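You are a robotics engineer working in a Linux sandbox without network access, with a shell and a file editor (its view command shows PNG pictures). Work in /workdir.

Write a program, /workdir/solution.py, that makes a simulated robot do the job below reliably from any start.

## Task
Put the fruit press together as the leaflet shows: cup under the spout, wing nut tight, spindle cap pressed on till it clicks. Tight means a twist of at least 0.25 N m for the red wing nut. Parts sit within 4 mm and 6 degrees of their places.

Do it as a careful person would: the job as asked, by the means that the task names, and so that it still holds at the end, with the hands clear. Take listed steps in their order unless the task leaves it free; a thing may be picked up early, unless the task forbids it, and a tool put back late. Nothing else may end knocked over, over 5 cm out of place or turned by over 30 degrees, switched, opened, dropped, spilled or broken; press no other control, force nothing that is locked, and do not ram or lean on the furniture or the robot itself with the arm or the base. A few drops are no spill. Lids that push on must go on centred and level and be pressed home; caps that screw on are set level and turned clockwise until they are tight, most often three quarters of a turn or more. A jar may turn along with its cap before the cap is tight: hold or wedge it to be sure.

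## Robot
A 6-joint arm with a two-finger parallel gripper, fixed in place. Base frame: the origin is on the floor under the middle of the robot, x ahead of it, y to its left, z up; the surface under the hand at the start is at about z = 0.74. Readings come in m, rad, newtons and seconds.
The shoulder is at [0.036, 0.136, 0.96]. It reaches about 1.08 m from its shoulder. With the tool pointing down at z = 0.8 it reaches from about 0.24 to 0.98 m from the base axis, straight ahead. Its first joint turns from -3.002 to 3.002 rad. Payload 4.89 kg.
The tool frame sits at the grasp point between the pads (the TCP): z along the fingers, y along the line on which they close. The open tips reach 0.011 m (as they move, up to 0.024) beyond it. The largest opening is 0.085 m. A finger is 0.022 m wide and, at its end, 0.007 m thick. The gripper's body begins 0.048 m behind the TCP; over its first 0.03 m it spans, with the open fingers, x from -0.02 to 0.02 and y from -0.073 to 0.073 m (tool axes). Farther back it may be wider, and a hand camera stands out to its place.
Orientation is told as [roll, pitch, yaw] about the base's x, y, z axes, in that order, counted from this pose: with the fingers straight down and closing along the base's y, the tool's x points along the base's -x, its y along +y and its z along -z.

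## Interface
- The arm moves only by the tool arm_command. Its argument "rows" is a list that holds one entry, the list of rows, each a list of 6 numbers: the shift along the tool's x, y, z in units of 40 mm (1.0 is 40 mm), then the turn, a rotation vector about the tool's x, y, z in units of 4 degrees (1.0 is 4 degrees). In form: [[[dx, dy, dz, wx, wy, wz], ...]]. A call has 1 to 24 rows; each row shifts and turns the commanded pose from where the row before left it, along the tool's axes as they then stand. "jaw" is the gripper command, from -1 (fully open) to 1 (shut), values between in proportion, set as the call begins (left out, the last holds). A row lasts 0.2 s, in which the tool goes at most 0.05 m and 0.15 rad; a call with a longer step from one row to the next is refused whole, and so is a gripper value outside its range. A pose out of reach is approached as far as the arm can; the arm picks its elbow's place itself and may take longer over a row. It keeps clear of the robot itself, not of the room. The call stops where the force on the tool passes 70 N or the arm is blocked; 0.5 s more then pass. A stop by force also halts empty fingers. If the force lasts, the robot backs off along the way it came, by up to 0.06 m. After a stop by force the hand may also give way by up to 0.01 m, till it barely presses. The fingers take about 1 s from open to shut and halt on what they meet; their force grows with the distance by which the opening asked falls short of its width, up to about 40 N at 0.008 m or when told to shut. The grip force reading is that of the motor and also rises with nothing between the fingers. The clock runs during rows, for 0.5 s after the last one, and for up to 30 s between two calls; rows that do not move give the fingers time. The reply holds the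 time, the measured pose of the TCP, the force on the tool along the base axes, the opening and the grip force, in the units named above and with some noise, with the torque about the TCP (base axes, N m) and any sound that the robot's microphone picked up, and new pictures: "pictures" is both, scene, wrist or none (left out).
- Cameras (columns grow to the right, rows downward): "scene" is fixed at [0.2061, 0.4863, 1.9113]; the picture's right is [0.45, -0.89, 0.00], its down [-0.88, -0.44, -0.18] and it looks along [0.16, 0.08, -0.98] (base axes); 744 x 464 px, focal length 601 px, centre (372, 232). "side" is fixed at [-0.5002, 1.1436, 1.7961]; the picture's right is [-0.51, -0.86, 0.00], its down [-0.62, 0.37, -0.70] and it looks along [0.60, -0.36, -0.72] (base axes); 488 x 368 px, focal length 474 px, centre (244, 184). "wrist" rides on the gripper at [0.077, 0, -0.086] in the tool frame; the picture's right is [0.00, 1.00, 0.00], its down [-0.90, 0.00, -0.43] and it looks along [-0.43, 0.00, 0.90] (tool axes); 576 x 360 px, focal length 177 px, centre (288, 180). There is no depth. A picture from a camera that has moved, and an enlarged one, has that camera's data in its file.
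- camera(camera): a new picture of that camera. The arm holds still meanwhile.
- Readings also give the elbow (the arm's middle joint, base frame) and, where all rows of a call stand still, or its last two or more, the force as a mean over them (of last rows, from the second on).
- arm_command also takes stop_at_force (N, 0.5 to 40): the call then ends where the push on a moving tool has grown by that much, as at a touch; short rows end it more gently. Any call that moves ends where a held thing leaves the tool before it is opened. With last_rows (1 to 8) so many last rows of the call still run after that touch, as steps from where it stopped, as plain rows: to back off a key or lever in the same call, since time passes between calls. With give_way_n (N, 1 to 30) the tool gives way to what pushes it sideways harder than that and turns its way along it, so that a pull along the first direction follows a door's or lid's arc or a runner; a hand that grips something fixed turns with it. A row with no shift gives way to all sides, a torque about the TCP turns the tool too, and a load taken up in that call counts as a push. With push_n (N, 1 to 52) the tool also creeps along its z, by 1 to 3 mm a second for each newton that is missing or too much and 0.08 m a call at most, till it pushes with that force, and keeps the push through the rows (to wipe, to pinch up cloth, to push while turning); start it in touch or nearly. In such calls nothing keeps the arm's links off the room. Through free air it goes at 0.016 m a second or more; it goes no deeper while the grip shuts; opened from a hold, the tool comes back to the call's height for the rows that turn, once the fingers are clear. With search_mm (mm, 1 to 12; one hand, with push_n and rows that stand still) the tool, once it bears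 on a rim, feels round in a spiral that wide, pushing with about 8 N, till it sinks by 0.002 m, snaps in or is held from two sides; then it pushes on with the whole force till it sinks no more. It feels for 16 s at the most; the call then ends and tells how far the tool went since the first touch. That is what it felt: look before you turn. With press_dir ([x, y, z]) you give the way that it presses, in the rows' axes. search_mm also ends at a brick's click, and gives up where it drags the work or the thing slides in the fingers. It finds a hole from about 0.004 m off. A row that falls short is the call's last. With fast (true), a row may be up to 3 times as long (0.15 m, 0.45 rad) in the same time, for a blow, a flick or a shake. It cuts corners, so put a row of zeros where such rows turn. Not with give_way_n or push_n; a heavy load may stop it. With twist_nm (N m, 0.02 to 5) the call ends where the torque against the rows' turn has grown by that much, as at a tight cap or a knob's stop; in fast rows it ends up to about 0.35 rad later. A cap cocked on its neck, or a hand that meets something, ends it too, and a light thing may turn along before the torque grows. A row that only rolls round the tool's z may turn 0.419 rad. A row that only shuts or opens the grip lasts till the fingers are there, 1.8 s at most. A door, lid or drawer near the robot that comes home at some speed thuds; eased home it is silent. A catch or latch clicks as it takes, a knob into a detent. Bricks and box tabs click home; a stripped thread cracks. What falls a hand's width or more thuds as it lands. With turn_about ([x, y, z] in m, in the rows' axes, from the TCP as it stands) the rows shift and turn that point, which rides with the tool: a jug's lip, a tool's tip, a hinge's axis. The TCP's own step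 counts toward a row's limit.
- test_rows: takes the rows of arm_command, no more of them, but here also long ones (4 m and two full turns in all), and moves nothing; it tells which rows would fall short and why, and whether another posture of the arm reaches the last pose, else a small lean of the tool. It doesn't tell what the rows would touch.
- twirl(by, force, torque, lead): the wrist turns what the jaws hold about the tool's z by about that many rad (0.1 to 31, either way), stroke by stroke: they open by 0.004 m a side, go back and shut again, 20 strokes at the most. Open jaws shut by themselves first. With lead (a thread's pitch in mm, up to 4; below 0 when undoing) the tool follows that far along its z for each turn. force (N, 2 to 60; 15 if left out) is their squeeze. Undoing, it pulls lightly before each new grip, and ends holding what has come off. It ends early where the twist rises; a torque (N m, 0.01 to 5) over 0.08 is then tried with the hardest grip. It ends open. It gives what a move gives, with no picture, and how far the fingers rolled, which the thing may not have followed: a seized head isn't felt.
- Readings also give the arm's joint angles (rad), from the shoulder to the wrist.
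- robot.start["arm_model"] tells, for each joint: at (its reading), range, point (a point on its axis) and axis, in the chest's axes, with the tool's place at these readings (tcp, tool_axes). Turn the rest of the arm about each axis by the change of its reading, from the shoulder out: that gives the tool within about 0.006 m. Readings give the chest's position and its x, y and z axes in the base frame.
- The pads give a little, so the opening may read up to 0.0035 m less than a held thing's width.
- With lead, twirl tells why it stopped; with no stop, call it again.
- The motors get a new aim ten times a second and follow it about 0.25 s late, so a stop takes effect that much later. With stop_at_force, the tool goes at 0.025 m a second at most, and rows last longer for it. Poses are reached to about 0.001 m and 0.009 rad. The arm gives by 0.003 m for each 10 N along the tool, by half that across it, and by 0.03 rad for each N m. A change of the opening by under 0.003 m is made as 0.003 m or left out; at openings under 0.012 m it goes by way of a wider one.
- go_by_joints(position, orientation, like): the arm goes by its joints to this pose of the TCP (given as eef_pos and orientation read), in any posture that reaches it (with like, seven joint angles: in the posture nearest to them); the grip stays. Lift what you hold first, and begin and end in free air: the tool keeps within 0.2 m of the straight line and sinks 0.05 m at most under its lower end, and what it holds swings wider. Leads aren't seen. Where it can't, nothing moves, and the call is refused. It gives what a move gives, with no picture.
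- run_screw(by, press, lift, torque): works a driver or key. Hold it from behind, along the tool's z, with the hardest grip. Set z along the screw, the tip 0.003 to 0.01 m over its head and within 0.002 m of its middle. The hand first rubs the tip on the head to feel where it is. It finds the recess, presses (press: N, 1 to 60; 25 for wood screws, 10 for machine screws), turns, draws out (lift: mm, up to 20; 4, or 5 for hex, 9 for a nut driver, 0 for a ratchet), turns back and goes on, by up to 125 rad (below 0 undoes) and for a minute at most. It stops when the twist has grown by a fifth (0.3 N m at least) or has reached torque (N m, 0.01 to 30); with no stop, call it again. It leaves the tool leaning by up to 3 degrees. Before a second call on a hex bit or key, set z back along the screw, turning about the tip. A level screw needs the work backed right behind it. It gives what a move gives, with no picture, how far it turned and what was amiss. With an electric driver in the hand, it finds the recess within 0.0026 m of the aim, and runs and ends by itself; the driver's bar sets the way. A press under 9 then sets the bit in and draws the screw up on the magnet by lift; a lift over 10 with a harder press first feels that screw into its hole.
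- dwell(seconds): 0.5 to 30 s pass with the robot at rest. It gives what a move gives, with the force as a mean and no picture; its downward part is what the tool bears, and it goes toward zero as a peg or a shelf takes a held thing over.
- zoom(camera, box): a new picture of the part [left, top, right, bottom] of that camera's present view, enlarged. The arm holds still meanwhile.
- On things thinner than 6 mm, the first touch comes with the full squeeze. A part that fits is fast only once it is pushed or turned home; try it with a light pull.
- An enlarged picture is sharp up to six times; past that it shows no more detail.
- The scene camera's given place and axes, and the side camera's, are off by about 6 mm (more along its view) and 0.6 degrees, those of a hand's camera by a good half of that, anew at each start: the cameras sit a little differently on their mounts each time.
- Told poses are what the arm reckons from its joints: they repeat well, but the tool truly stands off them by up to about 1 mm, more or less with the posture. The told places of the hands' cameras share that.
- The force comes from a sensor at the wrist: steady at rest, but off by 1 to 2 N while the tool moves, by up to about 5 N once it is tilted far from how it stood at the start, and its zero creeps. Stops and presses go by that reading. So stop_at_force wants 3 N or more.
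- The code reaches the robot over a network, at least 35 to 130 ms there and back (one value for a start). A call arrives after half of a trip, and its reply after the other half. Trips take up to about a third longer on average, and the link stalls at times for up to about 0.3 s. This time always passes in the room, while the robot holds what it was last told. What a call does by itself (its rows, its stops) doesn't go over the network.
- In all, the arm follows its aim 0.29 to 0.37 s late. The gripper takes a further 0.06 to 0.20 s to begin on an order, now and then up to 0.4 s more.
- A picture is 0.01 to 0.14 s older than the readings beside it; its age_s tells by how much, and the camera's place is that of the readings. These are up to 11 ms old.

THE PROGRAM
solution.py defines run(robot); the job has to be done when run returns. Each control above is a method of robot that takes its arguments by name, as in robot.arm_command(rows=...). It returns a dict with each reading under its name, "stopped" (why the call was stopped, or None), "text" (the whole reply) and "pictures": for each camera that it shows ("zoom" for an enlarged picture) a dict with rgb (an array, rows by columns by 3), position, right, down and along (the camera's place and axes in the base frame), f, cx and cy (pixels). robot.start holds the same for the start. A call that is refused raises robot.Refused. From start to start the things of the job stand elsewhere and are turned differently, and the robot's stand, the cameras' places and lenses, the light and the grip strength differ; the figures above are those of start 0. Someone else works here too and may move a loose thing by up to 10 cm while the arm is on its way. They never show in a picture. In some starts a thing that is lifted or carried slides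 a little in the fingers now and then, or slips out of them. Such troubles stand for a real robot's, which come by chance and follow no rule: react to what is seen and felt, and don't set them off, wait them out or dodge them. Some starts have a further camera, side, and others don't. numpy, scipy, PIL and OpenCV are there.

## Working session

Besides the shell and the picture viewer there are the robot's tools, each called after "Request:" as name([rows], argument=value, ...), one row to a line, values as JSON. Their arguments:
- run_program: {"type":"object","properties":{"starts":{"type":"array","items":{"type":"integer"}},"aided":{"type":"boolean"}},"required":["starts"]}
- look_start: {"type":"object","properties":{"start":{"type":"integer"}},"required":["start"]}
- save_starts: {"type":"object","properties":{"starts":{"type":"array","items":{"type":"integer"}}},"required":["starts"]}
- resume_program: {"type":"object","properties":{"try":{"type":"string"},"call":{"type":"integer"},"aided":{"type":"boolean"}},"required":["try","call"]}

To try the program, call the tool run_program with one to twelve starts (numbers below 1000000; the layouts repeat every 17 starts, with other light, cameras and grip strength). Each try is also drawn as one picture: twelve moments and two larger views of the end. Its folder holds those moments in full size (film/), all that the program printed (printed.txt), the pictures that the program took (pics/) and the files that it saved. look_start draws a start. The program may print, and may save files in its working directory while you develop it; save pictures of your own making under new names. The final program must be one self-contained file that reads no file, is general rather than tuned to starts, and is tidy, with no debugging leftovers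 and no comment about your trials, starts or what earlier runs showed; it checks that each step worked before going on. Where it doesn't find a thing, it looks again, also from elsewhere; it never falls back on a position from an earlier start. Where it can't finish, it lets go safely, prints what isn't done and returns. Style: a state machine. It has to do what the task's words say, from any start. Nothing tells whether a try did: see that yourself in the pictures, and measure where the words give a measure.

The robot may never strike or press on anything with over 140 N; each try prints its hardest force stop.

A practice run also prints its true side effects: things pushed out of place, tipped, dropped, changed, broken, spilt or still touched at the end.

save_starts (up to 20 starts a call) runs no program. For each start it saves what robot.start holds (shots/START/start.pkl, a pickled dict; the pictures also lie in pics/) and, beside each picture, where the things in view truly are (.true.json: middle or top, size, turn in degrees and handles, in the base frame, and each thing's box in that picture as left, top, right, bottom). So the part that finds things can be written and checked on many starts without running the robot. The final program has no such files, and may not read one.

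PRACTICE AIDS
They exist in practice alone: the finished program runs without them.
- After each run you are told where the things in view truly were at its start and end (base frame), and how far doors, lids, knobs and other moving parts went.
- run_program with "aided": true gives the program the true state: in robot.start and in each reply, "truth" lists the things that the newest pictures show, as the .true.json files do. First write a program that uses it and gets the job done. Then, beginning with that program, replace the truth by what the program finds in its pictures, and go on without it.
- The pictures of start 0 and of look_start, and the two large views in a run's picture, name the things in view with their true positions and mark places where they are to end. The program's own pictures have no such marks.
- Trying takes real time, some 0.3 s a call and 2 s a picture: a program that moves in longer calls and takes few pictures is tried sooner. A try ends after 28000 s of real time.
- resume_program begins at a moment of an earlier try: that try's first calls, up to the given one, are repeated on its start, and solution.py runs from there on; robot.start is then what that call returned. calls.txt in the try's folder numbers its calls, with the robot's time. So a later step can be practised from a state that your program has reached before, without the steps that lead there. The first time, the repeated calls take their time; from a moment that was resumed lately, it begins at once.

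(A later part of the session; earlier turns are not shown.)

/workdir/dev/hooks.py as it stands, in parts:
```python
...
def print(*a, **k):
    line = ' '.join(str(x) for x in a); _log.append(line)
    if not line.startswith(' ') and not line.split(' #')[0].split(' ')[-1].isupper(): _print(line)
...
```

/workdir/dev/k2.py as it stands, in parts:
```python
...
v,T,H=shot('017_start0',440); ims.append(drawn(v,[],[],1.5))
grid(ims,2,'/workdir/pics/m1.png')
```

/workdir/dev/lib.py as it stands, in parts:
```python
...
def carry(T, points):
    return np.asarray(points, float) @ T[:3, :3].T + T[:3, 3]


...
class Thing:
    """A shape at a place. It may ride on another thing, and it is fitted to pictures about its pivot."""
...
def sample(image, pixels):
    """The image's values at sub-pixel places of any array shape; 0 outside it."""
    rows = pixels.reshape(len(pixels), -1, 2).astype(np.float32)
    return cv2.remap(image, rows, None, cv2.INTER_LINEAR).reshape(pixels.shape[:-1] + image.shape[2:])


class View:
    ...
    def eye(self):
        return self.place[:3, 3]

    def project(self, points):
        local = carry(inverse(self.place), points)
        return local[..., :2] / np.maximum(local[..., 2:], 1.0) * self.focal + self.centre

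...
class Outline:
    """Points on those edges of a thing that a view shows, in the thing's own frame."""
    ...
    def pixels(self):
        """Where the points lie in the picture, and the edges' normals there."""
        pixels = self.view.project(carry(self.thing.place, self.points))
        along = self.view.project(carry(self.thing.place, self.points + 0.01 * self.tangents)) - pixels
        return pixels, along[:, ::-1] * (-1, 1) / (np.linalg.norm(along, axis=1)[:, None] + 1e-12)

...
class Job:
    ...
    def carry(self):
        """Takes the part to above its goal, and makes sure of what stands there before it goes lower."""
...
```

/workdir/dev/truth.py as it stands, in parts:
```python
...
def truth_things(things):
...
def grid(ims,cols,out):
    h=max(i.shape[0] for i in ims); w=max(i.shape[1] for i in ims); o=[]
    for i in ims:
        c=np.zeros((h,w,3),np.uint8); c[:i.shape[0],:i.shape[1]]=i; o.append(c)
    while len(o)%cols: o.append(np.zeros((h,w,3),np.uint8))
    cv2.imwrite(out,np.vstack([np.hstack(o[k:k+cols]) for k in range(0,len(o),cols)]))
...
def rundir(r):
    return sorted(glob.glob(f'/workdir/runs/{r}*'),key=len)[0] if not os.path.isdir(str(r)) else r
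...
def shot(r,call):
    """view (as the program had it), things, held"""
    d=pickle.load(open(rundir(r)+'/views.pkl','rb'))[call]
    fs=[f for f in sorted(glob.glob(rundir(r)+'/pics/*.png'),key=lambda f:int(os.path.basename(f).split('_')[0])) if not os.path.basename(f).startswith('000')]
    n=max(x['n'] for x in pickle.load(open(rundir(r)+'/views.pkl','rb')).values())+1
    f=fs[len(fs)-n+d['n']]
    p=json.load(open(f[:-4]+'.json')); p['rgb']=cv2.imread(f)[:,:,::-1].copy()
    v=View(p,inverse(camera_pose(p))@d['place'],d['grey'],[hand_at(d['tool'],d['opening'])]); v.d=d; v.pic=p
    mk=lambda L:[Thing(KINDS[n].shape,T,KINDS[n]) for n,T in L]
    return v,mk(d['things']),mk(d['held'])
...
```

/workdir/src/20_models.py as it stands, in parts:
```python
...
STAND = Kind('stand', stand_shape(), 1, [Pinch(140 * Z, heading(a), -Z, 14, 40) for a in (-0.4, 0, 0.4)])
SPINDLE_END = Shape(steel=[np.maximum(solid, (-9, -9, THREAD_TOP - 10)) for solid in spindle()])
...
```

Request:
run_program(starts=[40,41,42,43,44,45,46,47], aided=true)

```text
start 40: the program ran to its end; ended at 363 s after 150 calls; force stops 0; side effects: none; picture: runs/018_start40/film.png
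truly, at the start (base frame, m): press stand middle [0.476, 0.637, 0.845], turned 37.0 degrees; blue juice cup middle [0.396, 0.392, 0.766], turned -179.0 degrees; white juice pan middle [0.149, 0.958, 0.751], turned -165.0 degrees; hoop cage middle [0.053, 0.753, 0.773], turned -138.0 degrees; stave middle [0.561, 0.465, 0.792], turned -41.0 degrees; stave middle [0.595, 0.436, 0.792], turned -41.0 degrees; stave middle [0.629, 0.406, 0.792], turned -41.0 degrees; stave middle [0.662, 0.376, 0.792], turned -41.0 degrees; stave middle [0.696, 0.347, 0.792], turned -41.0 degrees; stave middle [0.593, 0.501, 0.792], turned -41.0 degrees; stave middle [0.626, 0.472, 0.792], turned -41.0 degrees; stave middle [0.66, 0.442, 0.792], turned -41.0 degrees; stave middle [0.694, 0.412, 0.792], turned -41.0 degrees; stave middle [0.728, 0.383, 0.792], turned -41.0 degrees; half-round pressing board middle [0.72, 0.487, 0.761], turned 128.0 degrees; pressing block middle [0.808, 0.34, 0.759], turned -56.0 degrees
truly, at the end (base frame, m): press stand middle [0.476, 0.637, 0.845], turned 37.0 degrees; blue juice cup middle [0.396, 0.392, 0.766], turned -179.0 degrees; white juice pan middle [0.462, 0.656, 0.831], turned 37.0 degrees; hoop cage middle [0.452, 0.671, 0.857], turned 146.0 degrees; stave middle [0.561, 0.465, 0.792], turned -41.0 degrees; stave middle [0.595, 0.436, 0.792], turned -41.0 degrees; stave middle [0.629, 0.406, 0.792], turned -41.0 degrees; stave middle [0.662, 0.376, 0.792], turned -41.0 degrees; stave middle [0.696, 0.347, 0.792], turned -41.0 degrees; stave middle [0.593, 0.501, 0.792], turned -41.0 degrees; stave middle [0.626, 0.472, 0.792], turned -41.0 degrees; stave middle [0.66, 0.442, 0.792], turned -41.0 degrees; stave middle [0.694, 0.412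, 0.792], turned -41.0 degrees; stave middle [0.728, 0.383, 0.792], turned -41.0 degrees; half-round pressing board middle [0.72, 0.487, 0.761], turned 128.0 degrees; pressing block middle [0.808, 0.34, 0.759], turned -56.0 degrees
Giving up: went for the part too often.
Not fitted: board 1, board 2, block 1, block 2, plate, wing nut, cap.
fitted 2 rss 350

start 41: the program ran to its end; ended at 669 s after 260 calls; force stops 0; side effects: none; picture: runs/018_start41/film.png
truly, at the start (base frame, m): press stand middle [0.412, 0.598, 0.845], turned 47.0 degrees; blue juice cup middle [0.468, 0.38, 0.766], turned 11.0 degrees; white juice pan middle [0.267, 0.949, 0.751], turned -154.0 degrees; hoop cage middle [0.137, 0.731, 0.773], turned -40.0 degrees; stave middle [0.68, 0.474, 0.792], turned -45.0 degrees; stave middle [0.712, 0.442, 0.792], turned -45.0 degrees; stave middle [0.744, 0.411, 0.792], turned -45.0 degrees; stave middle [0.776, 0.379, 0.792], turned -45.0 degrees; stave middle [0.808, 0.347, 0.792], turned -45.0 degrees; stave middle [0.714, 0.508, 0.792], turned -45.0 degrees; stave middle [0.746, 0.476, 0.792], turned -45.0 degrees; stave middle [0.778, 0.445, 0.792], turned -45.0 degrees; stave middle [0.81, 0.413, 0.792], turned -45.0 degrees; stave middle [0.842, 0.381, 0.792], turned -45.0 degrees; half-round pressing board middle [0.854, 0.493, 0.761], turned 109.0 degrees; pressing block middle [0.691, 0.127, 0.759], turned 36.0 degrees
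truly, at the end (base frame, m): press stand middle [0.412, 0.598, 0.845], turned 47.0 degrees; blue juice cup middle [0.473, 0.34, 0.766], turned -3.0 degrees; white juice pan middle [0.396, 0.615, 0.831], turned 47.0 degrees; hoop cage middle [0.384, 0.627, 0.857], turned -62.0 degrees; stave middle [0.68, 0.474, 0.792], turned -45.0 degrees; stave middle [0.712, 0.442, 0.792], turned -45.0 degrees; stave middle [0.744, 0.411, 0.792], turned -45.0 degrees; stave middle [0.776, 0.379, 0.792], turned -45.0 degrees; stave middle [0.808, 0.347, 0.792], turned -45.0 degrees; stave middle [0.714, 0.508, 0.792], turned -45.0 degrees; stave middle [0.746, 0.476, 0.792], turned -45.0 degrees; stave middle [0.778, 0.445, 0.792], turned -45.0 degrees; stave middle [0.81, 0.413, 0.792], turned -45.0 degrees; stave middle [0.842, 0.381, 0.792], turned -45.0 degrees; half-round pressing board middle [0.408, 0.63, 0.869], turned 28.0 degrees; pressing block middle [0.691, 0.127, 0.759], turned 36.0 degrees
Giving up: searched the table too often.
Not fitted: board 1, board 2, block 1, block 2, plate, wing nut, cap.
fitted 2 rss 488

start 42: the program ran to its end; ended at 132 s after 43 calls; force stops 0; side effects: none; picture: runs/018_start42/film.png
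truly, at the start (base frame, m): press stand middle [0.432, 0.704, 0.845], turned -49.0 degrees; blue juice cup middle [0.436, 0.456, 0.766], turned -169.0 degrees; white juice pan middle [0.104, 0.958, 0.751], turned -22.0 degrees; hoop cage middle [0.177, 0.713, 0.773], turned -44.0 degrees; stave middle [0.565, 0.653, 0.792], turned -65.0 degrees; stave middle [0.583, 0.612, 0.792], turned -65.0 degrees; stave middle [0.602, 0.572, 0.792], turned -65.0 degrees; stave middle [0.621, 0.531, 0.792], turned -65.0 degrees; stave middle [0.64, 0.49, 0.792], turned -65.0 degrees; stave middle [0.608, 0.673, 0.792], turned -65.0 degrees; stave middle [0.627, 0.632, 0.792], turned -65.0 degrees; stave middle [0.646, 0.592, 0.792], turned -65.0 degrees; stave middle [0.664, 0.551, 0.792], turned -65.0 degrees; stave middle [0.683, 0.51, 0.792], turned -65.0 degrees; half-round pressing board middle [0.518, 0.506, 0.761], turned -49.0 degrees; pressing block middle [0.779, 0.287, 0.759], turned -171.0 degrees
truly, at the end (base frame, m): press stand middle [0.432, 0.704, 0.845], turned -49.0 degrees; blue juice cup middle [0.436, 0.456, 0.766], turned -169.0 degrees; white juice pan middle [0.104, 0.958, 0.751], turned -22.0 degrees; hoop cage middle [0.177, 0.713, 0.773], turned -44.0 degrees; stave middle [0.565, 0.653, 0.792], turned -65.0 degrees; stave middle [0.583, 0.612, 0.792], turned -65.0 degrees; stave middle [0.602, 0.572, 0.792], turned -65.0 degrees; stave middle [0.621, 0.531, 0.792], turned -65.0 degrees; stave middle [0.64, 0.49, 0.792], turned -65.0 degrees; stave middle [0.608, 0.673, 0.792], turned -65.0 degrees; stave middle [0.627, 0.632, 0.792], turned -65.0 degrees; stave middle [0.646, 0.592, 0.792], turned -65.0 degrees; stave middle [0.664,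 0.551, 0.792], turned -65.0 degrees; stave middle [0.683, 0.51, 0.792], turned -65.0 degrees; half-round pressing board middle [0.518, 0.506, 0.761], turned -49.0 degrees; pressing block middle [0.779, 0.287, 0.759], turned -171.0 degrees
Giving up: looked at the stand too often.
Not fitted: pan, cage, board 1, board 2, block 1, block 2, plate, wing nut, cap.
fitted 0 rss 356

start 43: the program ran to its end; ended at 806 s after 357 calls; force stops 0; side effects: none; picture: runs/018_start43/film.png
truly, at the start (base frame, m): press stand middle [0.394, 0.651, 0.845], turned -139.0 degrees; blue juice cup middle [0.373, 0.407, 0.766], turned -9.0 degrees; white juice pan middle [0.174, 0.887, 0.751], turned -139.0 degrees; hoop cage middle [0.127, 0.67, 0.773], turned 47.0 degrees; stave middle [0.564, 0.493, 0.792], turned -45.0 degrees; stave middle [0.596, 0.461, 0.792], turned -45.0 degrees; stave middle [0.627, 0.429, 0.792], turned -45.0 degrees; stave middle [0.659, 0.397, 0.792], turned -45.0 degrees; stave middle [0.69, 0.365, 0.792], turned -45.0 degrees; stave middle [0.598, 0.527, 0.792], turned -45.0 degrees; stave middle [0.63, 0.494, 0.792], turned -45.0 degrees; stave middle [0.661, 0.462, 0.792], turned -45.0 degrees; stave middle [0.693, 0.43, 0.792], turned -45.0 degrees; stave middle [0.725, 0.398, 0.792], turned -45.0 degrees; half-round pressing board middle [0.741, 0.514, 0.761], turned -127.0 degrees; pressing block middle [0.714, 0.256, 0.759], turned 4.0 degrees
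truly, at the end (base frame, m): press stand middle [0.394, 0.651, 0.845], turned -139.0 degrees; blue juice cup middle [0.373, 0.407, 0.766], turned -9.0 degrees; white juice pan middle [0.41, 0.633, 0.831], turned -139.0 degrees; hoop cage middle [0.423, 0.619, 0.857], turned -32.0 degrees; stave middle [0.564, 0.493, 0.792], turned -45.0 degrees; stave middle [0.596, 0.461, 0.792], turned -45.0 degrees; stave middle [0.627, 0.429, 0.792], turned -45.0 degrees; stave middle [0.659, 0.397, 0.792], turned -45.0 degrees; stave middle [0.69, 0.365, 0.792], turned -45.0 degrees; stave middle [0.598, 0.527, 0.792], turned -45.0 degrees; stave middle [0.63, 0.494, 0.792], turned -45.0 degrees; stave middle [0.661, 0.462, 0.792], turned -45.0 degrees; stave middle [0.693, 0.43, 0.792], turned -45.0 degrees; stave middle [0.725, 0.398, 0.792], turned -45.0 degrees; half-round pressing board middle [0.442, 0.596, 0.845], turned -139.0 degrees; pressing block middle [0.408, 0.605, 0.879], turned 40.0 degrees
The press is put together.
fitted 9 rss 352

start 44: the program ran to its end; ended at 791 s after 319 calls; force stops 0; side effects: none; picture: runs/018_start44/film.png
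truly, at the start (base frame, m): press stand middle [0.415, 0.694, 0.845], turned 123.0 degrees; blue juice cup middle [0.352, 0.443, 0.766], turned 99.0 degrees; white juice pan middle [0.258, 0.949, 0.751], turned -141.0 degrees; hoop cage middle [0.092, 0.803, 0.773], turned -145.0 degrees; stave middle [0.555, 0.596, 0.792], turned -37.0 degrees; stave middle [0.591, 0.569, 0.792], turned -37.0 degrees; stave middle [0.627, 0.542, 0.792], turned -37.0 degrees; stave middle [0.663, 0.516, 0.792], turned -37.0 degrees; stave middle [0.699, 0.489, 0.792], turned -37.0 degrees; stave middle [0.583, 0.634, 0.792], turned -37.0 degrees; stave middle [0.62, 0.608, 0.792], turned -37.0 degrees; stave middle [0.656, 0.581, 0.792], turned -37.0 degrees; stave middle [0.692, 0.554, 0.792], turned -37.0 degrees; stave middle [0.728, 0.527, 0.792], turned -37.0 degrees; half-round pressing board middle [0.574, 0.469, 0.761], turned -51.0 degrees; pressing block middle [0.651, 0.276, 0.759], turned -174.0 degrees
truly, at the end (base frame, m): press stand middle [0.415, 0.694, 0.845], turned 123.0 degrees; blue juice cup middle [0.352, 0.443, 0.766], turned 99.0 degrees; white juice pan middle [0.396, 0.682, 0.831], turned 124.0 degrees; hoop cage middle [0.382, 0.671, 0.857], turned 159.0 degrees; stave middle [0.555, 0.596, 0.792], turned -37.0 degrees; stave middle [0.591, 0.569, 0.792], turned -37.0 degrees; stave middle [0.627, 0.542, 0.792], turned -37.0 degrees; stave middle [0.663, 0.516, 0.792], turned -37.0 degrees; stave middle [0.699, 0.489, 0.792], turned -37.0 degrees; stave middle [0.583, 0.634, 0.792], turned -37.0 degrees; stave middle [0.62, 0.608, 0.792], turned -37.0 degrees; stave middle [0.656, 0.581, 0.792], turned -37.0 degrees; stave middle [0.692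, 0.554, 0.792], turned -37.0 degrees; stave middle [0.728, 0.527, 0.792], turned -37.0 degrees; half-round pressing board middle [0.404, 0.688, 0.845], turned -57.0 degrees; pressing block middle [0.368, 0.688, 0.879], turned 124.0 degrees
Giving up: the cap lies where the hand can't take it.
Not fitted: cap.
fitted 8 rss 352

start 45: the program ran to its end; ended at 1146 s after 492 calls; force stops 0; side effects: none; picture: runs/018_start45/film.png
truly, at the start (base frame, m): press stand middle [0.388, 0.61, 0.845], turned -63.0 degrees; blue juice cup middle [0.16, 0.571, 0.766], turned 111.0 degrees; white juice pan middle [0.191, 0.953, 0.751], turned 105.0 degrees; hoop cage middle [0.089, 0.719, 0.773], turned 126.0 degrees; stave middle [0.58, 0.557, 0.792], turned -56.0 degrees; stave middle [0.604, 0.519, 0.792], turned -56.0 degrees; stave middle [0.629, 0.482, 0.792], turned -56.0 degrees; stave middle [0.654, 0.444, 0.792], turned -56.0 degrees; stave middle [0.679, 0.407, 0.792], turned -56.0 degrees; stave middle [0.62, 0.584, 0.792], turned -56.0 degrees; stave middle [0.644, 0.546, 0.792], turned -56.0 degrees; stave middle [0.669, 0.509, 0.792], turned -56.0 degrees; stave middle [0.694, 0.471, 0.792], turned -56.0 degrees; stave middle [0.719, 0.434, 0.792], turned -56.0 degrees; half-round pressing board middle [0.506, 0.424, 0.761], turned 129.0 degrees; pressing block middle [0.633, 0.078, 0.759], turned -156.0 degrees
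truly, at the end (base frame, m): press stand middle [0.388, 0.61, 0.845], turned -63.0 degrees; blue juice cup middle [0.16, 0.571, 0.766], turned 111.0 degrees; white juice pan middle [0.408, 0.621, 0.831], turned -63.0 degrees; hoop cage middle [0.425, 0.629, 0.857], turned 80.0 degrees; stave middle [0.58, 0.557, 0.792], turned -56.0 degrees; stave middle [0.604, 0.519, 0.792], turned -56.0 degrees; stave middle [0.629, 0.482, 0.792], turned -56.0 degrees; stave middle [0.654, 0.444, 0.792], turned -56.0 degrees; stave middle [0.679, 0.407, 0.792], turned -56.0 degrees; stave middle [0.62, 0.584, 0.792], turned -56.0 degrees; stave middle [0.644, 0.546, 0.792], turned -56.0 degrees; stave middle [0.669, 0.509, 0.792], turned -56.0 degrees; stave middle [0.694, 0.471, 0.792], turned -56.0 degrees; stave middle [0.719, 0.434, 0.792], turned -56.0 degrees; half-round pressing board middle [0.4, 0.618, 0.845], turned 116.0 degrees; pressing block middle [0.431, 0.611, 0.879], turned -63.0 degrees
Giving up: pressed the cap too often.
Not fitted: cap.
fitted 8 rss 352

start 46: the program ran to its end; ended at 834 s after 343 calls; force stops 0; side effects: none; picture: runs/018_start46/film.png
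truly, at the start (base frame, m): press stand middle [0.481, 0.623, 0.845], turned 79.0 degrees; blue juice cup middle [0.417, 0.396, 0.766], turned -78.0 degrees; white juice pan middle [0.247, 0.935, 0.751], turned 54.0 degrees; hoop cage middle [0.13, 0.769, 0.773], turned -42.0 degrees; stave middle [0.649, 0.491, 0.792], turned -44.0 degrees; stave middle [0.681, 0.459, 0.792], turned -44.0 degrees; stave middle [0.714, 0.428, 0.792], turned -44.0 degrees; stave middle [0.746, 0.397, 0.792], turned -44.0 degrees; stave middle [0.779, 0.366, 0.792], turned -44.0 degrees; stave middle [0.682, 0.525, 0.792], turned -44.0 degrees; stave middle [0.714, 0.494, 0.792], turned -44.0 degrees; stave middle [0.747, 0.463, 0.792], turned -44.0 degrees; stave middle [0.779, 0.432, 0.792], turned -44.0 degrees; stave middle [0.812, 0.401, 0.792], turned -44.0 degrees; half-round pressing board middle [0.882, 0.489, 0.761], turned 148.0 degrees; pressing block middle [0.681, 0.235, 0.759], turned -71.0 degrees
truly, at the end (base frame, m): press stand middle [0.481, 0.623, 0.845], turned 79.0 degrees; blue juice cup middle [0.417, 0.396, 0.766], turned -78.0 degrees; white juice pan middle [0.459, 0.628, 0.831], turned 79.0 degrees; hoop cage middle [0.44, 0.632, 0.857], turned -102.0 degrees; stave middle [0.649, 0.491, 0.792], turned -44.0 degrees; stave middle [0.681, 0.459, 0.792], turned -44.0 degrees; stave middle [0.714, 0.428, 0.792], turned -44.0 degrees; stave middle [0.746, 0.397, 0.792], turned -44.0 degrees; stave middle [0.779, 0.366, 0.792], turned -44.0 degrees; stave middle [0.682, 0.525, 0.792], turned -44.0 degrees; stave middle [0.714, 0.494, 0.792], turned -44.0 degrees; stave middle [0.747, 0.463, 0.792], turned -44.0 degrees; stave middle [0.779, 0.432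, 0.792], turned -44.0 degrees; stave middle [0.812, 0.401, 0.792], turned -44.0 degrees; half-round pressing board middle [0.411, 0.639, 0.845], turned 77.0 degrees; pressing block middle [0.443, 0.652, 0.879], turned -102.0 degrees
The press is put together.
fitted 9 rss 351

start 47: the program ran to its end; ended at 1007 s after 424 calls; force stops 0; side effects: none; picture: runs/018_start47/film.png
truly, at the start (base frame, m): press stand middle [0.451, 0.661, 0.845], turned 136.0 degrees; blue juice cup middle [0.403, 0.381, 0.766], turned 125.0 degrees; white juice pan middle [0.258, 0.93, 0.751], turned 54.0 degrees; hoop cage middle [0.165, 0.649, 0.773], turned -6.0 degrees; stave middle [0.656, 0.469, 0.792], turned -46.0 degrees; stave middle [0.687, 0.436, 0.792], turned -46.0 degrees; stave middle [0.718, 0.404, 0.792], turned -46.0 degrees; stave middle [0.749, 0.371, 0.792], turned -46.0 degrees; stave middle [0.78, 0.338, 0.792], turned -46.0 degrees; stave middle [0.691, 0.502, 0.792], turned -46.0 degrees; stave middle [0.722, 0.469, 0.792], turned -46.0 degrees; stave middle [0.753, 0.437, 0.792], turned -46.0 degrees; stave middle [0.784, 0.404, 0.792], turned -46.0 degrees; stave middle [0.815, 0.371, 0.792], turned -46.0 degrees; half-round pressing board middle [0.686, 0.221, 0.761], turned -143.0 degrees; pressing block middle [0.751, 0.148, 0.759], turned -29.0 degrees
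truly, at the end (base frame, m): press stand middle [0.451, 0.661, 0.845], turned 136.0 degrees; blue juice cup middle [0.403, 0.381, 0.766], turned 125.0 degrees; white juice pan middle [0.434, 0.643, 0.831], turned 137.0 degrees; hoop cage middle [0.421, 0.63, 0.857], turned -8.0 degrees; stave middle [0.656, 0.469, 0.792], turned -46.0 degrees; stave middle [0.687, 0.436, 0.792], turned -46.0 degrees; stave middle [0.718, 0.404, 0.792], turned -46.0 degrees; stave middle [0.749, 0.371, 0.792], turned -46.0 degrees; stave middle [0.78, 0.338, 0.792], turned -46.0 degrees; stave middle [0.691, 0.502, 0.792], turned -46.0 degrees; stave middle [0.722, 0.469, 0.792], turned -46.0 degrees; stave middle [0.753, 0.437, 0.792], turned -46.0 degrees; stave middle [0.784, 0.404, 0.792], turned -46.0 degrees; stave middle [0.815, 0.371, 0.792], turned -46.0 degrees; half-round pressing board middle [0.442, 0.651, 0.845], turned -44.0 degrees; pressing block middle [0.435, 0.614, 0.879], turned -44.0 degrees
The press is put together.
fitted 9 rss 351
```

```bash
cd /workdir && sed -i 's/elif l.startswith((.Giving.,/elif l.startswith("   centre"): pass\n        elif l.startswith(("Giving",/' dev/sm.py && python3 dev/sm.py '018*'
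```

```text
018_start40: pan@15 1,(0.63); cage@42 1,(0.42); board 1@60 aigc<recover@70><retrieve@71><survey@78>aaaaaaaaaa<abandon@149> Giving up: went for the part too often.<finish@149> 

018_start41: pan@15 6,3,(0.61); cage@44 -0,(0.37); board 1@62 aigc<recover@72><retrieve@72><survey@79>aaigc<recover@124>(0.15 4 -3 0 0 0 1)<retrieve@126><survey@133>100,100,100,100,100,100,100,100,100,c<recover@173><retrieve@174><survey@181>; detour@215 a<survey@226><survey@258><abandon@258> Giving up: searched the table too often.<finish@258> 

018_start42: @0 <survey@0><calibrate@5><calibrate@15><calibrate@25><calibrate@35><abandon@41> Giving up: looked at the stand too often.<finish@41> 

018_start43: pan@15 0,(0.69); cage@41 1,(0.44); board 1@59 7,8,8,7,7,1,0,0,1,1,-4,(0.68 3 -1 -0 -0 -0 -1); board 2@105 1,-4,(0.65 3 1 -0 -0 -0 -0); block 2@132 -2,(0.69); block 1@156 -2,(0.80); plate@179 35,-0,(0.76); wing nut@201 18,16,s*13T(0.84 2 0 2 -0 -1 -11); cap@328 aigcl-1,P(0.68)<finish@355> 

018_start44: pan@15 0,(0.69); cage@41 2,(0.47); board 1@59 -3,(0.60); board 2@84 -4,(0.64); block 1@109 l-1,(0.80); block 2@134 -1,(0.77); plate@157 1,(0.80); wing nut@178 aigcl18,18,18,17,20,24,18,12,s*13T(0.80 -0 2 2 0 0 -66)<abandon@317> Giving up: the cap lies where the hand can't take it.<finish@317> 

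018_start45: pan@25 28,14,14,13,14,14,18,19,22,1,(0.67); cage@68 1,(0.41); board 1@86 62,-4,(0.63); board 2@111 11,11,-3,(0.34); block 2@143 0,(0.81); block 1@168 -2,(0.82); plate@193 36,39,42,46,46,32,38,41,37,cl0,(0.73); wing nut@238 18,22,24,25,32,29,31,13,s*13T(0.78 1 0 2 -1 -1 -74); cap@378 aigcl-1,P<recover@409>aigcl-1,P<recover@439>aigcl-1,P<recover@469>aigcl-0,P<abandon@490> Giving up: pressed the cap too often.<finish@490> 

018_start46: pan@15 47,0,(0.65); cage@42 1,(0.49); board 1@60 -4,(0.64); board 2@85 -0,-0,0,-1,0,-3,(0.46 3 -0 -0 -0 -0 -0); block 1@120 -0,(0.70); block 2@143 1,(0.75); plate@166 0,(0.77); wing nut@187 12,s*13T(0.82 0 -0 0 0 0 -106); cap@312 aigcl0,P(0.75)<finish@341> 

018_start47: pan@15 79,76,76,73,0,(0.72); cage@47 -0,(0.47); board 1@65 7,0,-4,(0.65); detour@94 -0,; board 2@112 -5,(0.68); block 1@141 0,(0.76); block 2@164 6,6,6,5,5,5,5,5,5,(0.22 -2 1 0 -0 0 3); plate@203 4,(0.73 1 -1 2 -4 -2 0); wing nut@226 11,s*18T(0.77 0 -1 1 0 1 -51); cap@395 aigcl-1,P(0.65)<finish@422> 
```

```bash
cd /workdir && for r in runs/018* runs/017*; do echo $r $(stat -c %y $r/pics/000_scene.png 2>/dev/null| cut -c12-19) $(ls -t $r/pics/*.png | tail -1 | xargs stat -c %y | cut -c12-19) $(ls -t $r/pics/*.png | head -1 | xargs stat -c %y | cut -c12-19) $(stat -c %y $r/log.txt | cut -c12-19) $(stat -c %y $r/film.png | cut -c12-19) $(tail -1 $r/calls.txt); done; stat -c %y solution.py; grep -h centre runs/018_start4[3-7]/log.txt | awk '{printf "%s(%s %s) ", $2,$3,$4}' | tr -d '[' | fold -w 200
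```

```text
runs/018_start40 00:00:00 00:00:00 00:00:00 13:30:40 00:00:00 150 363.2 s arm_command
runs/018_start41 00:00:00 00:00:00 00:00:00 13:44:26 00:00:00 260 669.2 s arm_command
runs/018_start42 00:00:00 00:00:00 00:00:00 13:23:09 00:00:00 43 131.7 s arm_command
runs/018_start43 00:00:00 00:00:00 00:00:00 13:58:50 00:00:00 357 805.8 s arm_command
runs/018_start44 00:00:00 00:00:00 00:00:00 13:58:23 00:00:00 319 791.1 s arm_command
runs/018_start45 00:00:00 00:00:00 00:00:00 14:13:54 00:00:00 492 1146.3 s arm_command
runs/018_start46 00:00:00 00:00:00 00:00:00 14:02:45 00:00:00 343 833.7 s arm_command
runs/018_start47 00:00:00 00:00:00 00:00:00 14:10:00 00:00:00 424 1007.3 s arm_command
runs/017_start0 00:00:00 00:00:00 00:00:00 13:01:29 00:00:00 570 1183.6 s arm_command
runs/017_start1 00:00:00 00:00:00 00:00:00 12:18:33 00:00:00 353 754.6 s arm_command
runs/017_start6 00:00:00 00:00:00 00:00:00 12:14:11 00:00:00 322 658.2 s arm_command
runs/017_start9 00:00:00 00:00:00 00:00:00 12:34:17 00:00:00 531 1171.5 s arm_command
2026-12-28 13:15:56.859612344 +0000
0.46(-0.1 0.4) 0.45(-0.1 0.0) 0.57(-0.2 -0.0) 0.47(-0.2 0.2) 0.51(-0.1 -0.0) 0.50(1.2 0.1) 0.53(0.0 0.1) 0.47(-0.0 0.0) 0.58(0.1 -0.0) 0.56(-1.5 -0.2) 0.51(0.5 -0.4) 0.69(0.9 0.8) 0.66(0.7 0.6) 0.46(-
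0.1 0.0) 0.53(-0.0 -0.2) 0.51(-0.4 0.9) 0.48(-0.8 0.3) 0.31(0.0 0.0) 0.39(0.0 0.0) 0.44(0.0 0.0) 0.36(0.0 -0.0) 0.52(-1.8 -0.5) 0.30(-0.0 0.0) 0.52(-0.1 -0.0) 0.51(-1.1 0.8) 0.45(0.0 0.0) 0.50(-0.7 0.
2) 0.52(0.1 0.6) 0.60(-0.8 -1.1) 0.51(0.1 0.1) 0.54(-0.1 -0.0) 0.43(0.0 -0.0) 0.55(0.1 -0.1) 0.52(-0.9 0.9) 0.58(0.1 0.0) 0.46(0.3 0.1) 0.68(0.2 0.1) 0.43(-0.4 0.4) 0.49(-0.0 0.0) 0.40(-0.0 -0.0) 0.34
(0.0 0.0) 0.53(-0.9 -0.6) 0.68(0.0 -0.0) 
```

```bash
cd /workdir && for s in 43 44 45 46 47; do echo == $s; grep -E 'CALIBRATE' runs/018_start$s/log.txt | sed 's/.*cam/cam/' | cut -c1-150; grep -E '(nut|plate|board .) ALIGN' runs/018_start$s/log.txt | sed -E 's/ cpu[0-9.]+//; s/ALIGN //' | cut -c1-210; done
```

```text
== 43
cam[-0.3 -2.8 -3.5 | -0.3 0.1 -0.1] stand[422.9 619.9 740.0 | -0.0 -0.0 131.3] Tstand(1.4 0.6 -0.0 0 t0)
board 1 #73-75 slide[0.2 0.1 2.2 | -0.1 0.3 0.1] Tstand(1.3 -0.6 -0.0 -0 t0) Tcage(1.6 -0.0 0.0 0 t0) Tpan(1.3 -1.7 0.0 -1 t0)
board 2 #118-120 slide[1.2 -0.1 0.8 | 0.1 -0.2 -0.0] Tstand(1.3 0.5 -0.0 0 t0) Tcage(1.1 0.7 0.0 0 t0) Tpan(1.3 0.5 0.0 -0 t0) Tboard(0.6 1.0 0.0 -0 t0)
plate #192-194 slide[-0.1 0.3 0.5 | 0.3 0.0 0.1] Tstand(0.2 1.4 -0.0 0 t0) Tcage(1.1 0.1 0.0 0 t0)
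wing nut #214-216 slide[0.4 0.2 -0.9 | 0.0 0.4 0.0] Tstand(0.1 0.6 -0.0 0 t0) Tcage(0.9 -0.4 0.0 0 t0)
== 44
cam[2.2 -2.3 -3.2 | 0.3 0.0 0.0] stand[379.7 670.3 740.0 | 0.0 -0.0 33.4] Tstand(-0.0 -0.8 -0.0 0 t0)
board 1 #72-74 slide[-0.1 0.0 1.3 | 0.1 0.1 -0.1] Tstand(0.0 -0.6 -0.0 0 t0) Tcage(-1.2 -0.7 0.0 0 t0) Tpan(-0.6 -0.3 0.0 -1 t0) Tboard(-0.3 -1.2 0.0 0 t0)
board 2 #97-99 slide[-0.4 0.0 1.1 | 0.1 0.3 0.0] Tstand(-0.0 -0.9 -0.0 0 t0) Tcage(-1.3 -0.9 0.0 0 t0) Tpan(-0.7 -0.6 0.0 -1 t0)
plate #170-172 slide[0.2 0.0 -1.1 | 0.0 0.1 0.1] Tstand(-0.1 -1.0 -0.0 0 t0) Tcage(-1.2 -1.2 0.0 0 t0)
wing nut #191-193 slide[0.9 -0.0 -1.2 | 0.0 0.4 0.0] Tstand(1.4 -1.0 -0.0 1 t0) Tcage(-0.7 -0.7 0.0 0 t0)
== 45
cam[0.0 0.0 0.0 | 0.0 0.0 0.0] stand[423.9 628.3 740.0 | -0.0 -0.0 -153.0] Tstand(-1.5 -0.8 -0.0 -0 t0)
cam[-0.7 -3.4 -2.1 | 0.3 0.4 0.2] stand[423.9 630.0 740.0 | -0.0 0.0 -152.9] Tstand(-1.5 0.9 -0.0 0 t0)
board 1 #99-101 slide[0.1 -0.1 1.0 | 0.5 -0.3 0.4] Tstand(1.0 0.1 -0.0 -0 t0) Tcage(-0.3 1.0 -0.1 0 t0) Tpan(2.0 -0.2 -0.1 -1 t0) Tboard(-0.6 0.4 0.9 0 t0)
board 2 #127-129 slide[-0.3 -0.3 0.9 | 0.3 0.3 0.3] Tstand(-1.7 1.7 -0.0 -0 t0) Tcage(-1.6 2.3 -0.1 0 t0) Tpan(-0.8 1.4 -0.1 -1 t0)
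plate #206-208 slide[-0.0 -0.6 -0.8 | -0.0 -0.0 0.1] Tstand(-1.6 0.4 -0.0 -0 t0) Tcage(-0.6 1.0 -0.1 0 t0)
plate #230-232 slide[0.6 -0.1 0.1 | 0.1 -2.1 -0.1] Tstand(0.0 0.9 -0.0 -0 t0) Tcage(-0.5 1.3 -0.1 0 t0)
wing nut #253-255 slide[0.9 -0.7 -2.3 | -0.0 0.6 0.0] Tstand(-1.6 1.7 -0.0 0 t0) Tcage(-1.7 1.8 -0.1 0 t0)
== 46
cam[2.2 -1.3 0.1 | 0.0 -0.1 -0.2] stand[438.1 630.6 740.0 | -0.0 0.0 -10.9] Tstand(-1.7 -0.4 0.0 0 t0)
board 1 #73-75 slide[-0.9 0.0 0.3 | 0.1 0.2 0.1] Tstand(-1.1 0.1 0.0 -1 t0) Tcage(-1.8 0.0 0.0 -0 t0) Tpan(-1.9 0.8 0.0 -2 t0)
board 2 #98-100 slide[-0.0 0.1 1.6 | -0.0 0.2 0.1] Tstand(-1.6 0.0 0.0 -0 t0) Tcage(-2.2 -0.0 0.0 -0 t0) Tpan(-2.4 0.7 0.0 -2 t0) Tboard(-2.6 -0.6 0.0 -1 t0)
plate #179-181 slide[-0.4 0.3 0.5 | 0.1 0.2 0.1] Tstand(-0.1 -0.5 0.0 -0 t0) Tcage(-2.5 0.0 0.0 0 t0)
wing nut #200-202 slide[0.2 0.2 -0.5 | 0.1 0.5 -0.0] Tstand(-1.4 0.2 0.0 0 t0) Tcage(-2.6 0.2 0.0 0 t0)
== 47
cam[0.6 3.4 2.9 | -0.2 0.1 0.2] stand[420.0 631.5 740.0 | -0.0 0.0 46.0] Tstand(-1.8 0.7 0.0 0 t0)
board 1 #78-80 slide[-0.4 0.2 2.5 | 0.0 0.1 0.2] Tstand(-2.1 1.1 -0.0 -0 t0) Tcage(-1.7 0.2 0.0 0 t0) Tpan(-2.4 1.0 0.0 -1 t0) Tboard(-1.3 0.6 0.0 -1 t0)
board 2 #129-131 slide[-0.9 0.1 2.5 | -0.1 0.6 -0.1] Tstand(-1.7 0.5 -0.0 0 t0) Tcage(-1.0 0.6 0.0 0 t0) Tpan(-1.1 0.4 0.0 -0 t0)
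plate #218-220 slide[-0.3 0.2 0.0 | -0.1 0.3 -0.0] Tstand(-1.9 1.0 0.0 -0 t0) Tcage(-0.8 0.9 0.0 -0 t0)
wing nut #239-241 slide[0.1 0.2 -0.2 | -0.0 0.6 0.0] Tstand(-3.3 0.7 0.0 -1 t0) Tcage(-1.7 0.8 0.0 0 t0)
```

```bash
cd /workdir/dev && cat > p1.py <<'E'
from truth import *
import re
ims=[]
for s in (43,44,45,46,47):
    r='018_start%d'%s; S=pickle.load(open(rundir(r)+'/views.pkl','rb'))
    for nm in ('pan','board 1','block 1','plate','wing nut','cap'):
        cs=[c for c in sorted(S) if S[c]['name']==nm+' carry']
        if not cs: ims.append(np.zeros((300,300,3),np.uint8)); continue
        v,T,H=shot(r,cs[1]); st=[t for t in T if t.kind is STAND][0]
        u=v.project(carry(st.place,205*Z)); k=v.focal/np.linalg.norm(carry(st.place,205*Z)-v.eye); z=300/(26*k)
        Mx=np.array([[z,0,150-z*u[0]],[0,z,150-z*u[1]]]); im=cv2.warpAffine(v.rgb[:,:,::-1].astype(np.uint8),Mx,(300,300),flags=cv2.INTER_CUBIC)
        o=Outline(v,Thing(SPINDLE_END,st.place),[],spacing=5)
        for p in o.pixels()[0]: q=(p-u)*z+150; cv2.circle(im,(int(q[0]),int(q[1])),1,(0,255,0),-1)
        cv2.putText(im,'%d %s %d k%.1f'%(s,nm,cs[1],k),(4,14),0,.5,(0,255,255),1); ims.append(im)
grid(ims,6,'/workdir/pics/m1.png')
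E
python3 p1.py
```

```text
(no output)
```

View /workdir/pics/m1.png

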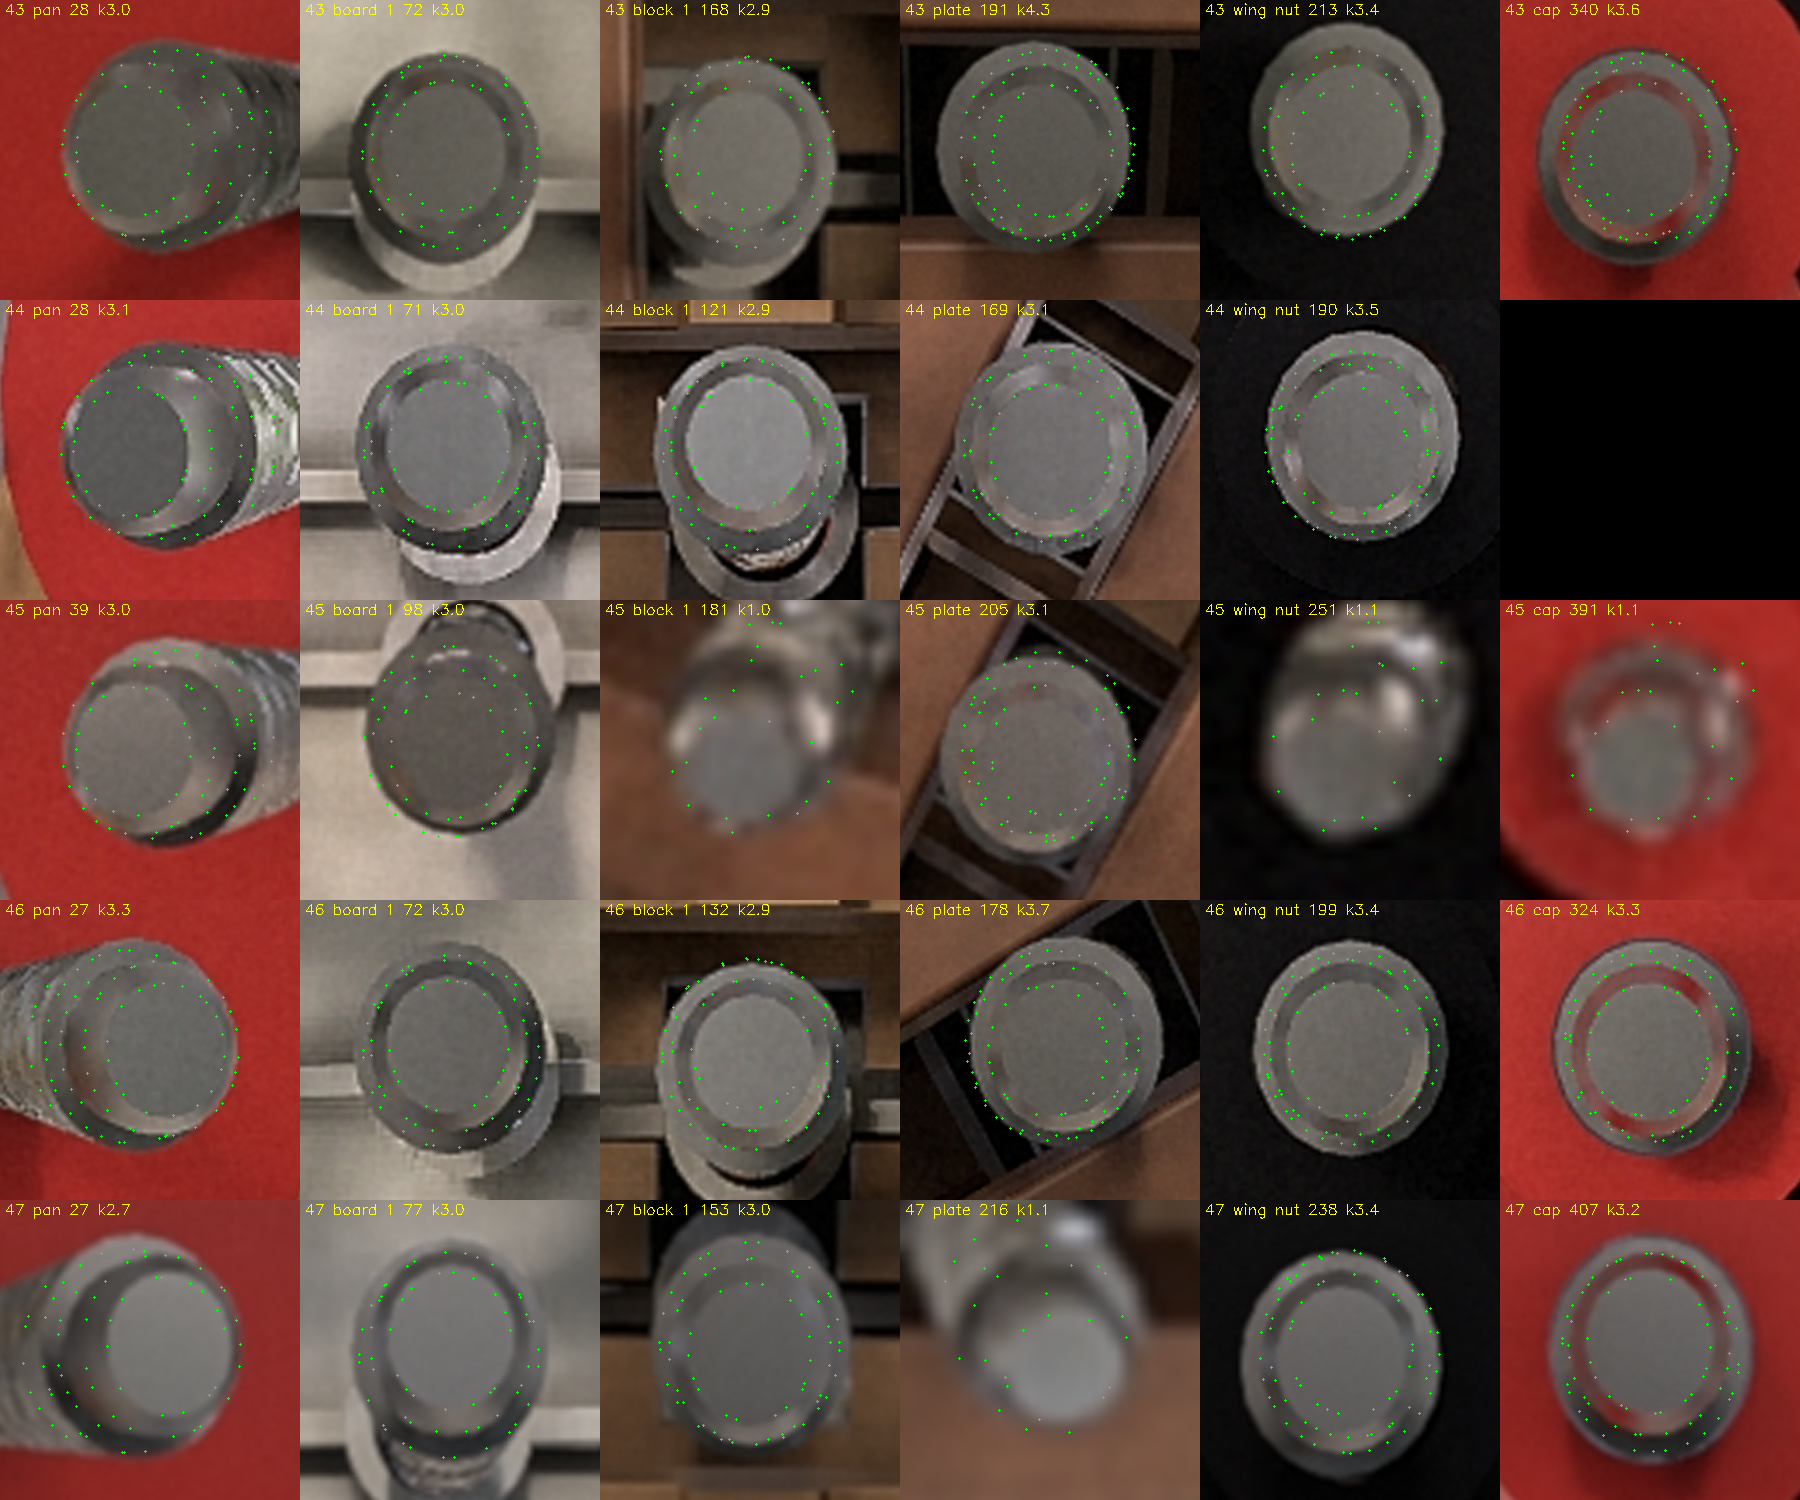

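```bash
cd /workdir/dev && cat > p2.py <<'E'
from truth import *
from scipy.optimize import minimize
A=np.arange(72)*np.pi/36; D=np.c_[np.cos(A),np.sin(A),0*A]
def prof(v,c,z,rs):
    L=cv2.GaussianBlur(np.log(v.rgb+20),(0,0),.6)
    f=lambda r: sample(L,v.project(np.array([*c,z])+r[:,None,None]*D))
    g=np.linalg.norm(f(rs+.15)-f(rs-.15),axis=2); return np.sqrt(g).mean(1)
for s in (43,44,46,47):
    r='018_start%d'%s; S=pickle.load(open(rundir(r)+'/views.pkl','rb'))
    for nm in ('board 1','block 1','plate','wing nut','cap'):
        cs=[c for c in sorted(S) if S[c]['name']==nm+' carry']
        if not cs: continue
        v,T,H=shot(r,cs[1]); st=[t for t in T if t.kind is STAND][0]; c0=st.place[:2,3]
        if v.focal/np.linalg.norm(carry(st.place,205*Z)-v.eye)<2: continue
        L=cv2.GaussianBlur(np.log(v.rgb+20),(0,0),.6)
        def sc(x,z):
            f=lambda r: sample(L,v.project(np.array([x[0],x[1],740+z])+r*D))
            return -np.sqrt(np.linalg.norm(f(x[2]+.2)-f(x[2]-.2),axis=1)).mean()
        G=[(c0[0]+a,c0[1]+b,rr) for a in np.arange(-2,2.1,.25) for b in np.arange(-2,2.1,.25) for rr in (7.8,8,8.2,8.4)]
        x=min(G,key=lambda x:sc(x,198)); x=minimize(sc,x,args=(198,),method='Nelder-Mead',options=dict(initial_simplex=np.array(x)+np.r_[[np.zeros(3)],.15*np.eye(3)])).x
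        rs=np.arange(3.5,7.2,.05); p=prof(v,x[:2],740+211,rs); pk=[round(rs[i],2) for i in range(1,len(rs)-1) if p[i]>p[i-1] and p[i]>=p[i+1] and p[i]>np.median(p)*1.15]
        tr=[P for k,P in truth_things(v.d['truth']) if k is STAND][0]
        print(s,nm,'r198 %.2f'%x[2],'sc %.2f'%-sc(x,198),'vs truth',x[:2]-tr[:2,3],'vs prog',x[:2]-c0,'peaks@211',[float(a) for a in pk])
E
python3 p2.py
```

```text
43 board 1 r198 7.80 sc 0.73 vs truth [1.42 0.04] vs prog [0.08 0.65] peaks@211 [4.7, 5.9, 7.1]
43 block 1 r198 7.98 sc 0.67 vs truth [1.33 0.03] vs prog [-0.05  1.07] peaks@211 [4.7, 6.05, 7.05]
43 plate r198 8.03 sc 1.11 vs truth [1.15 0.54] vs prog [ 0.9  -0.82] peaks@211 [4.7, 5.9]
43 wing nut r198 8.08 sc 1.15 vs truth [ 1.03 -0.12] vs prog [ 0.96 -0.7 ] peaks@211 [4.75, 5.9]
43 cap r198 8.14 sc 0.69 vs truth [1.29 0.52] vs prog [1.55 0.49] peaks@211 [4.8, 5.85]
44 board 1 r198 7.98 sc 0.71 vs truth [-0.05 -0.67] vs prog [-0.08 -0.04] peaks@211 [4.7, 5.95]
44 block 1 r198 7.96 sc 0.90 vs truth [-0.25 -0.89] vs prog [-0.22 -0.23] peaks@211 [4.7, 6.8]
44 plate r198 8.03 sc 0.84 vs truth [-0.03 -0.86] vs prog [0.07 0.09] peaks@211 [4.7, 5.95]
44 wing nut r198 8.05 sc 1.32 vs truth [ 0.28 -0.58] vs prog [-1.11  0.38] peaks@211 [4.7, 5.95]
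46 board 1 r198 7.87 sc 0.65 vs truth [-1.43 -0.01] vs prog [-0.29 -0.11] peaks@211 [4.65, 5.95]
46 block 1 r198 8.00 sc 0.82 vs truth [-1.61  0.09] vs prog [ 1.14 -0.11] peaks@211 [4.65, 6.0, 7.0]
46 plate r198 8.03 sc 1.07 vs truth [-1.19  0.09] vs prog [-1.06  0.58] peaks@211 [4.7, 5.9]
46 wing nut r198 8.04 sc 1.25 vs truth [-1.33  0.09] vs prog [ 0.07 -0.1 ] peaks@211 [4.7, 5.95]
46 cap r198 8.14 sc 0.72 vs truth [-0.99  0.35] vs prog [0.2  0.17] peaks@211 [4.8, 5.85]
47 board 1 r198 7.81 sc 0.52 vs truth [-2.44  0.74] vs prog [-0.34 -0.34] peaks@211 [4.65, 5.6]
47 block 1 r198 8.44 sc 0.64 vs truth [-3.2  -0.74] vs prog [-0.64 -1.37] peaks@211 [6.3]
47 wing nut r198 8.14 sc 1.12 vs truth [-2.17  0.84] vs prog [1.15 0.12] peaks@211 [4.7, 5.85, 7.1]
47 cap r198 8.33 sc 0.71 vs truth [-2.13  0.74] vs prog [-0.01 -0.08] peaks@211 [4.75, 5.85]
```

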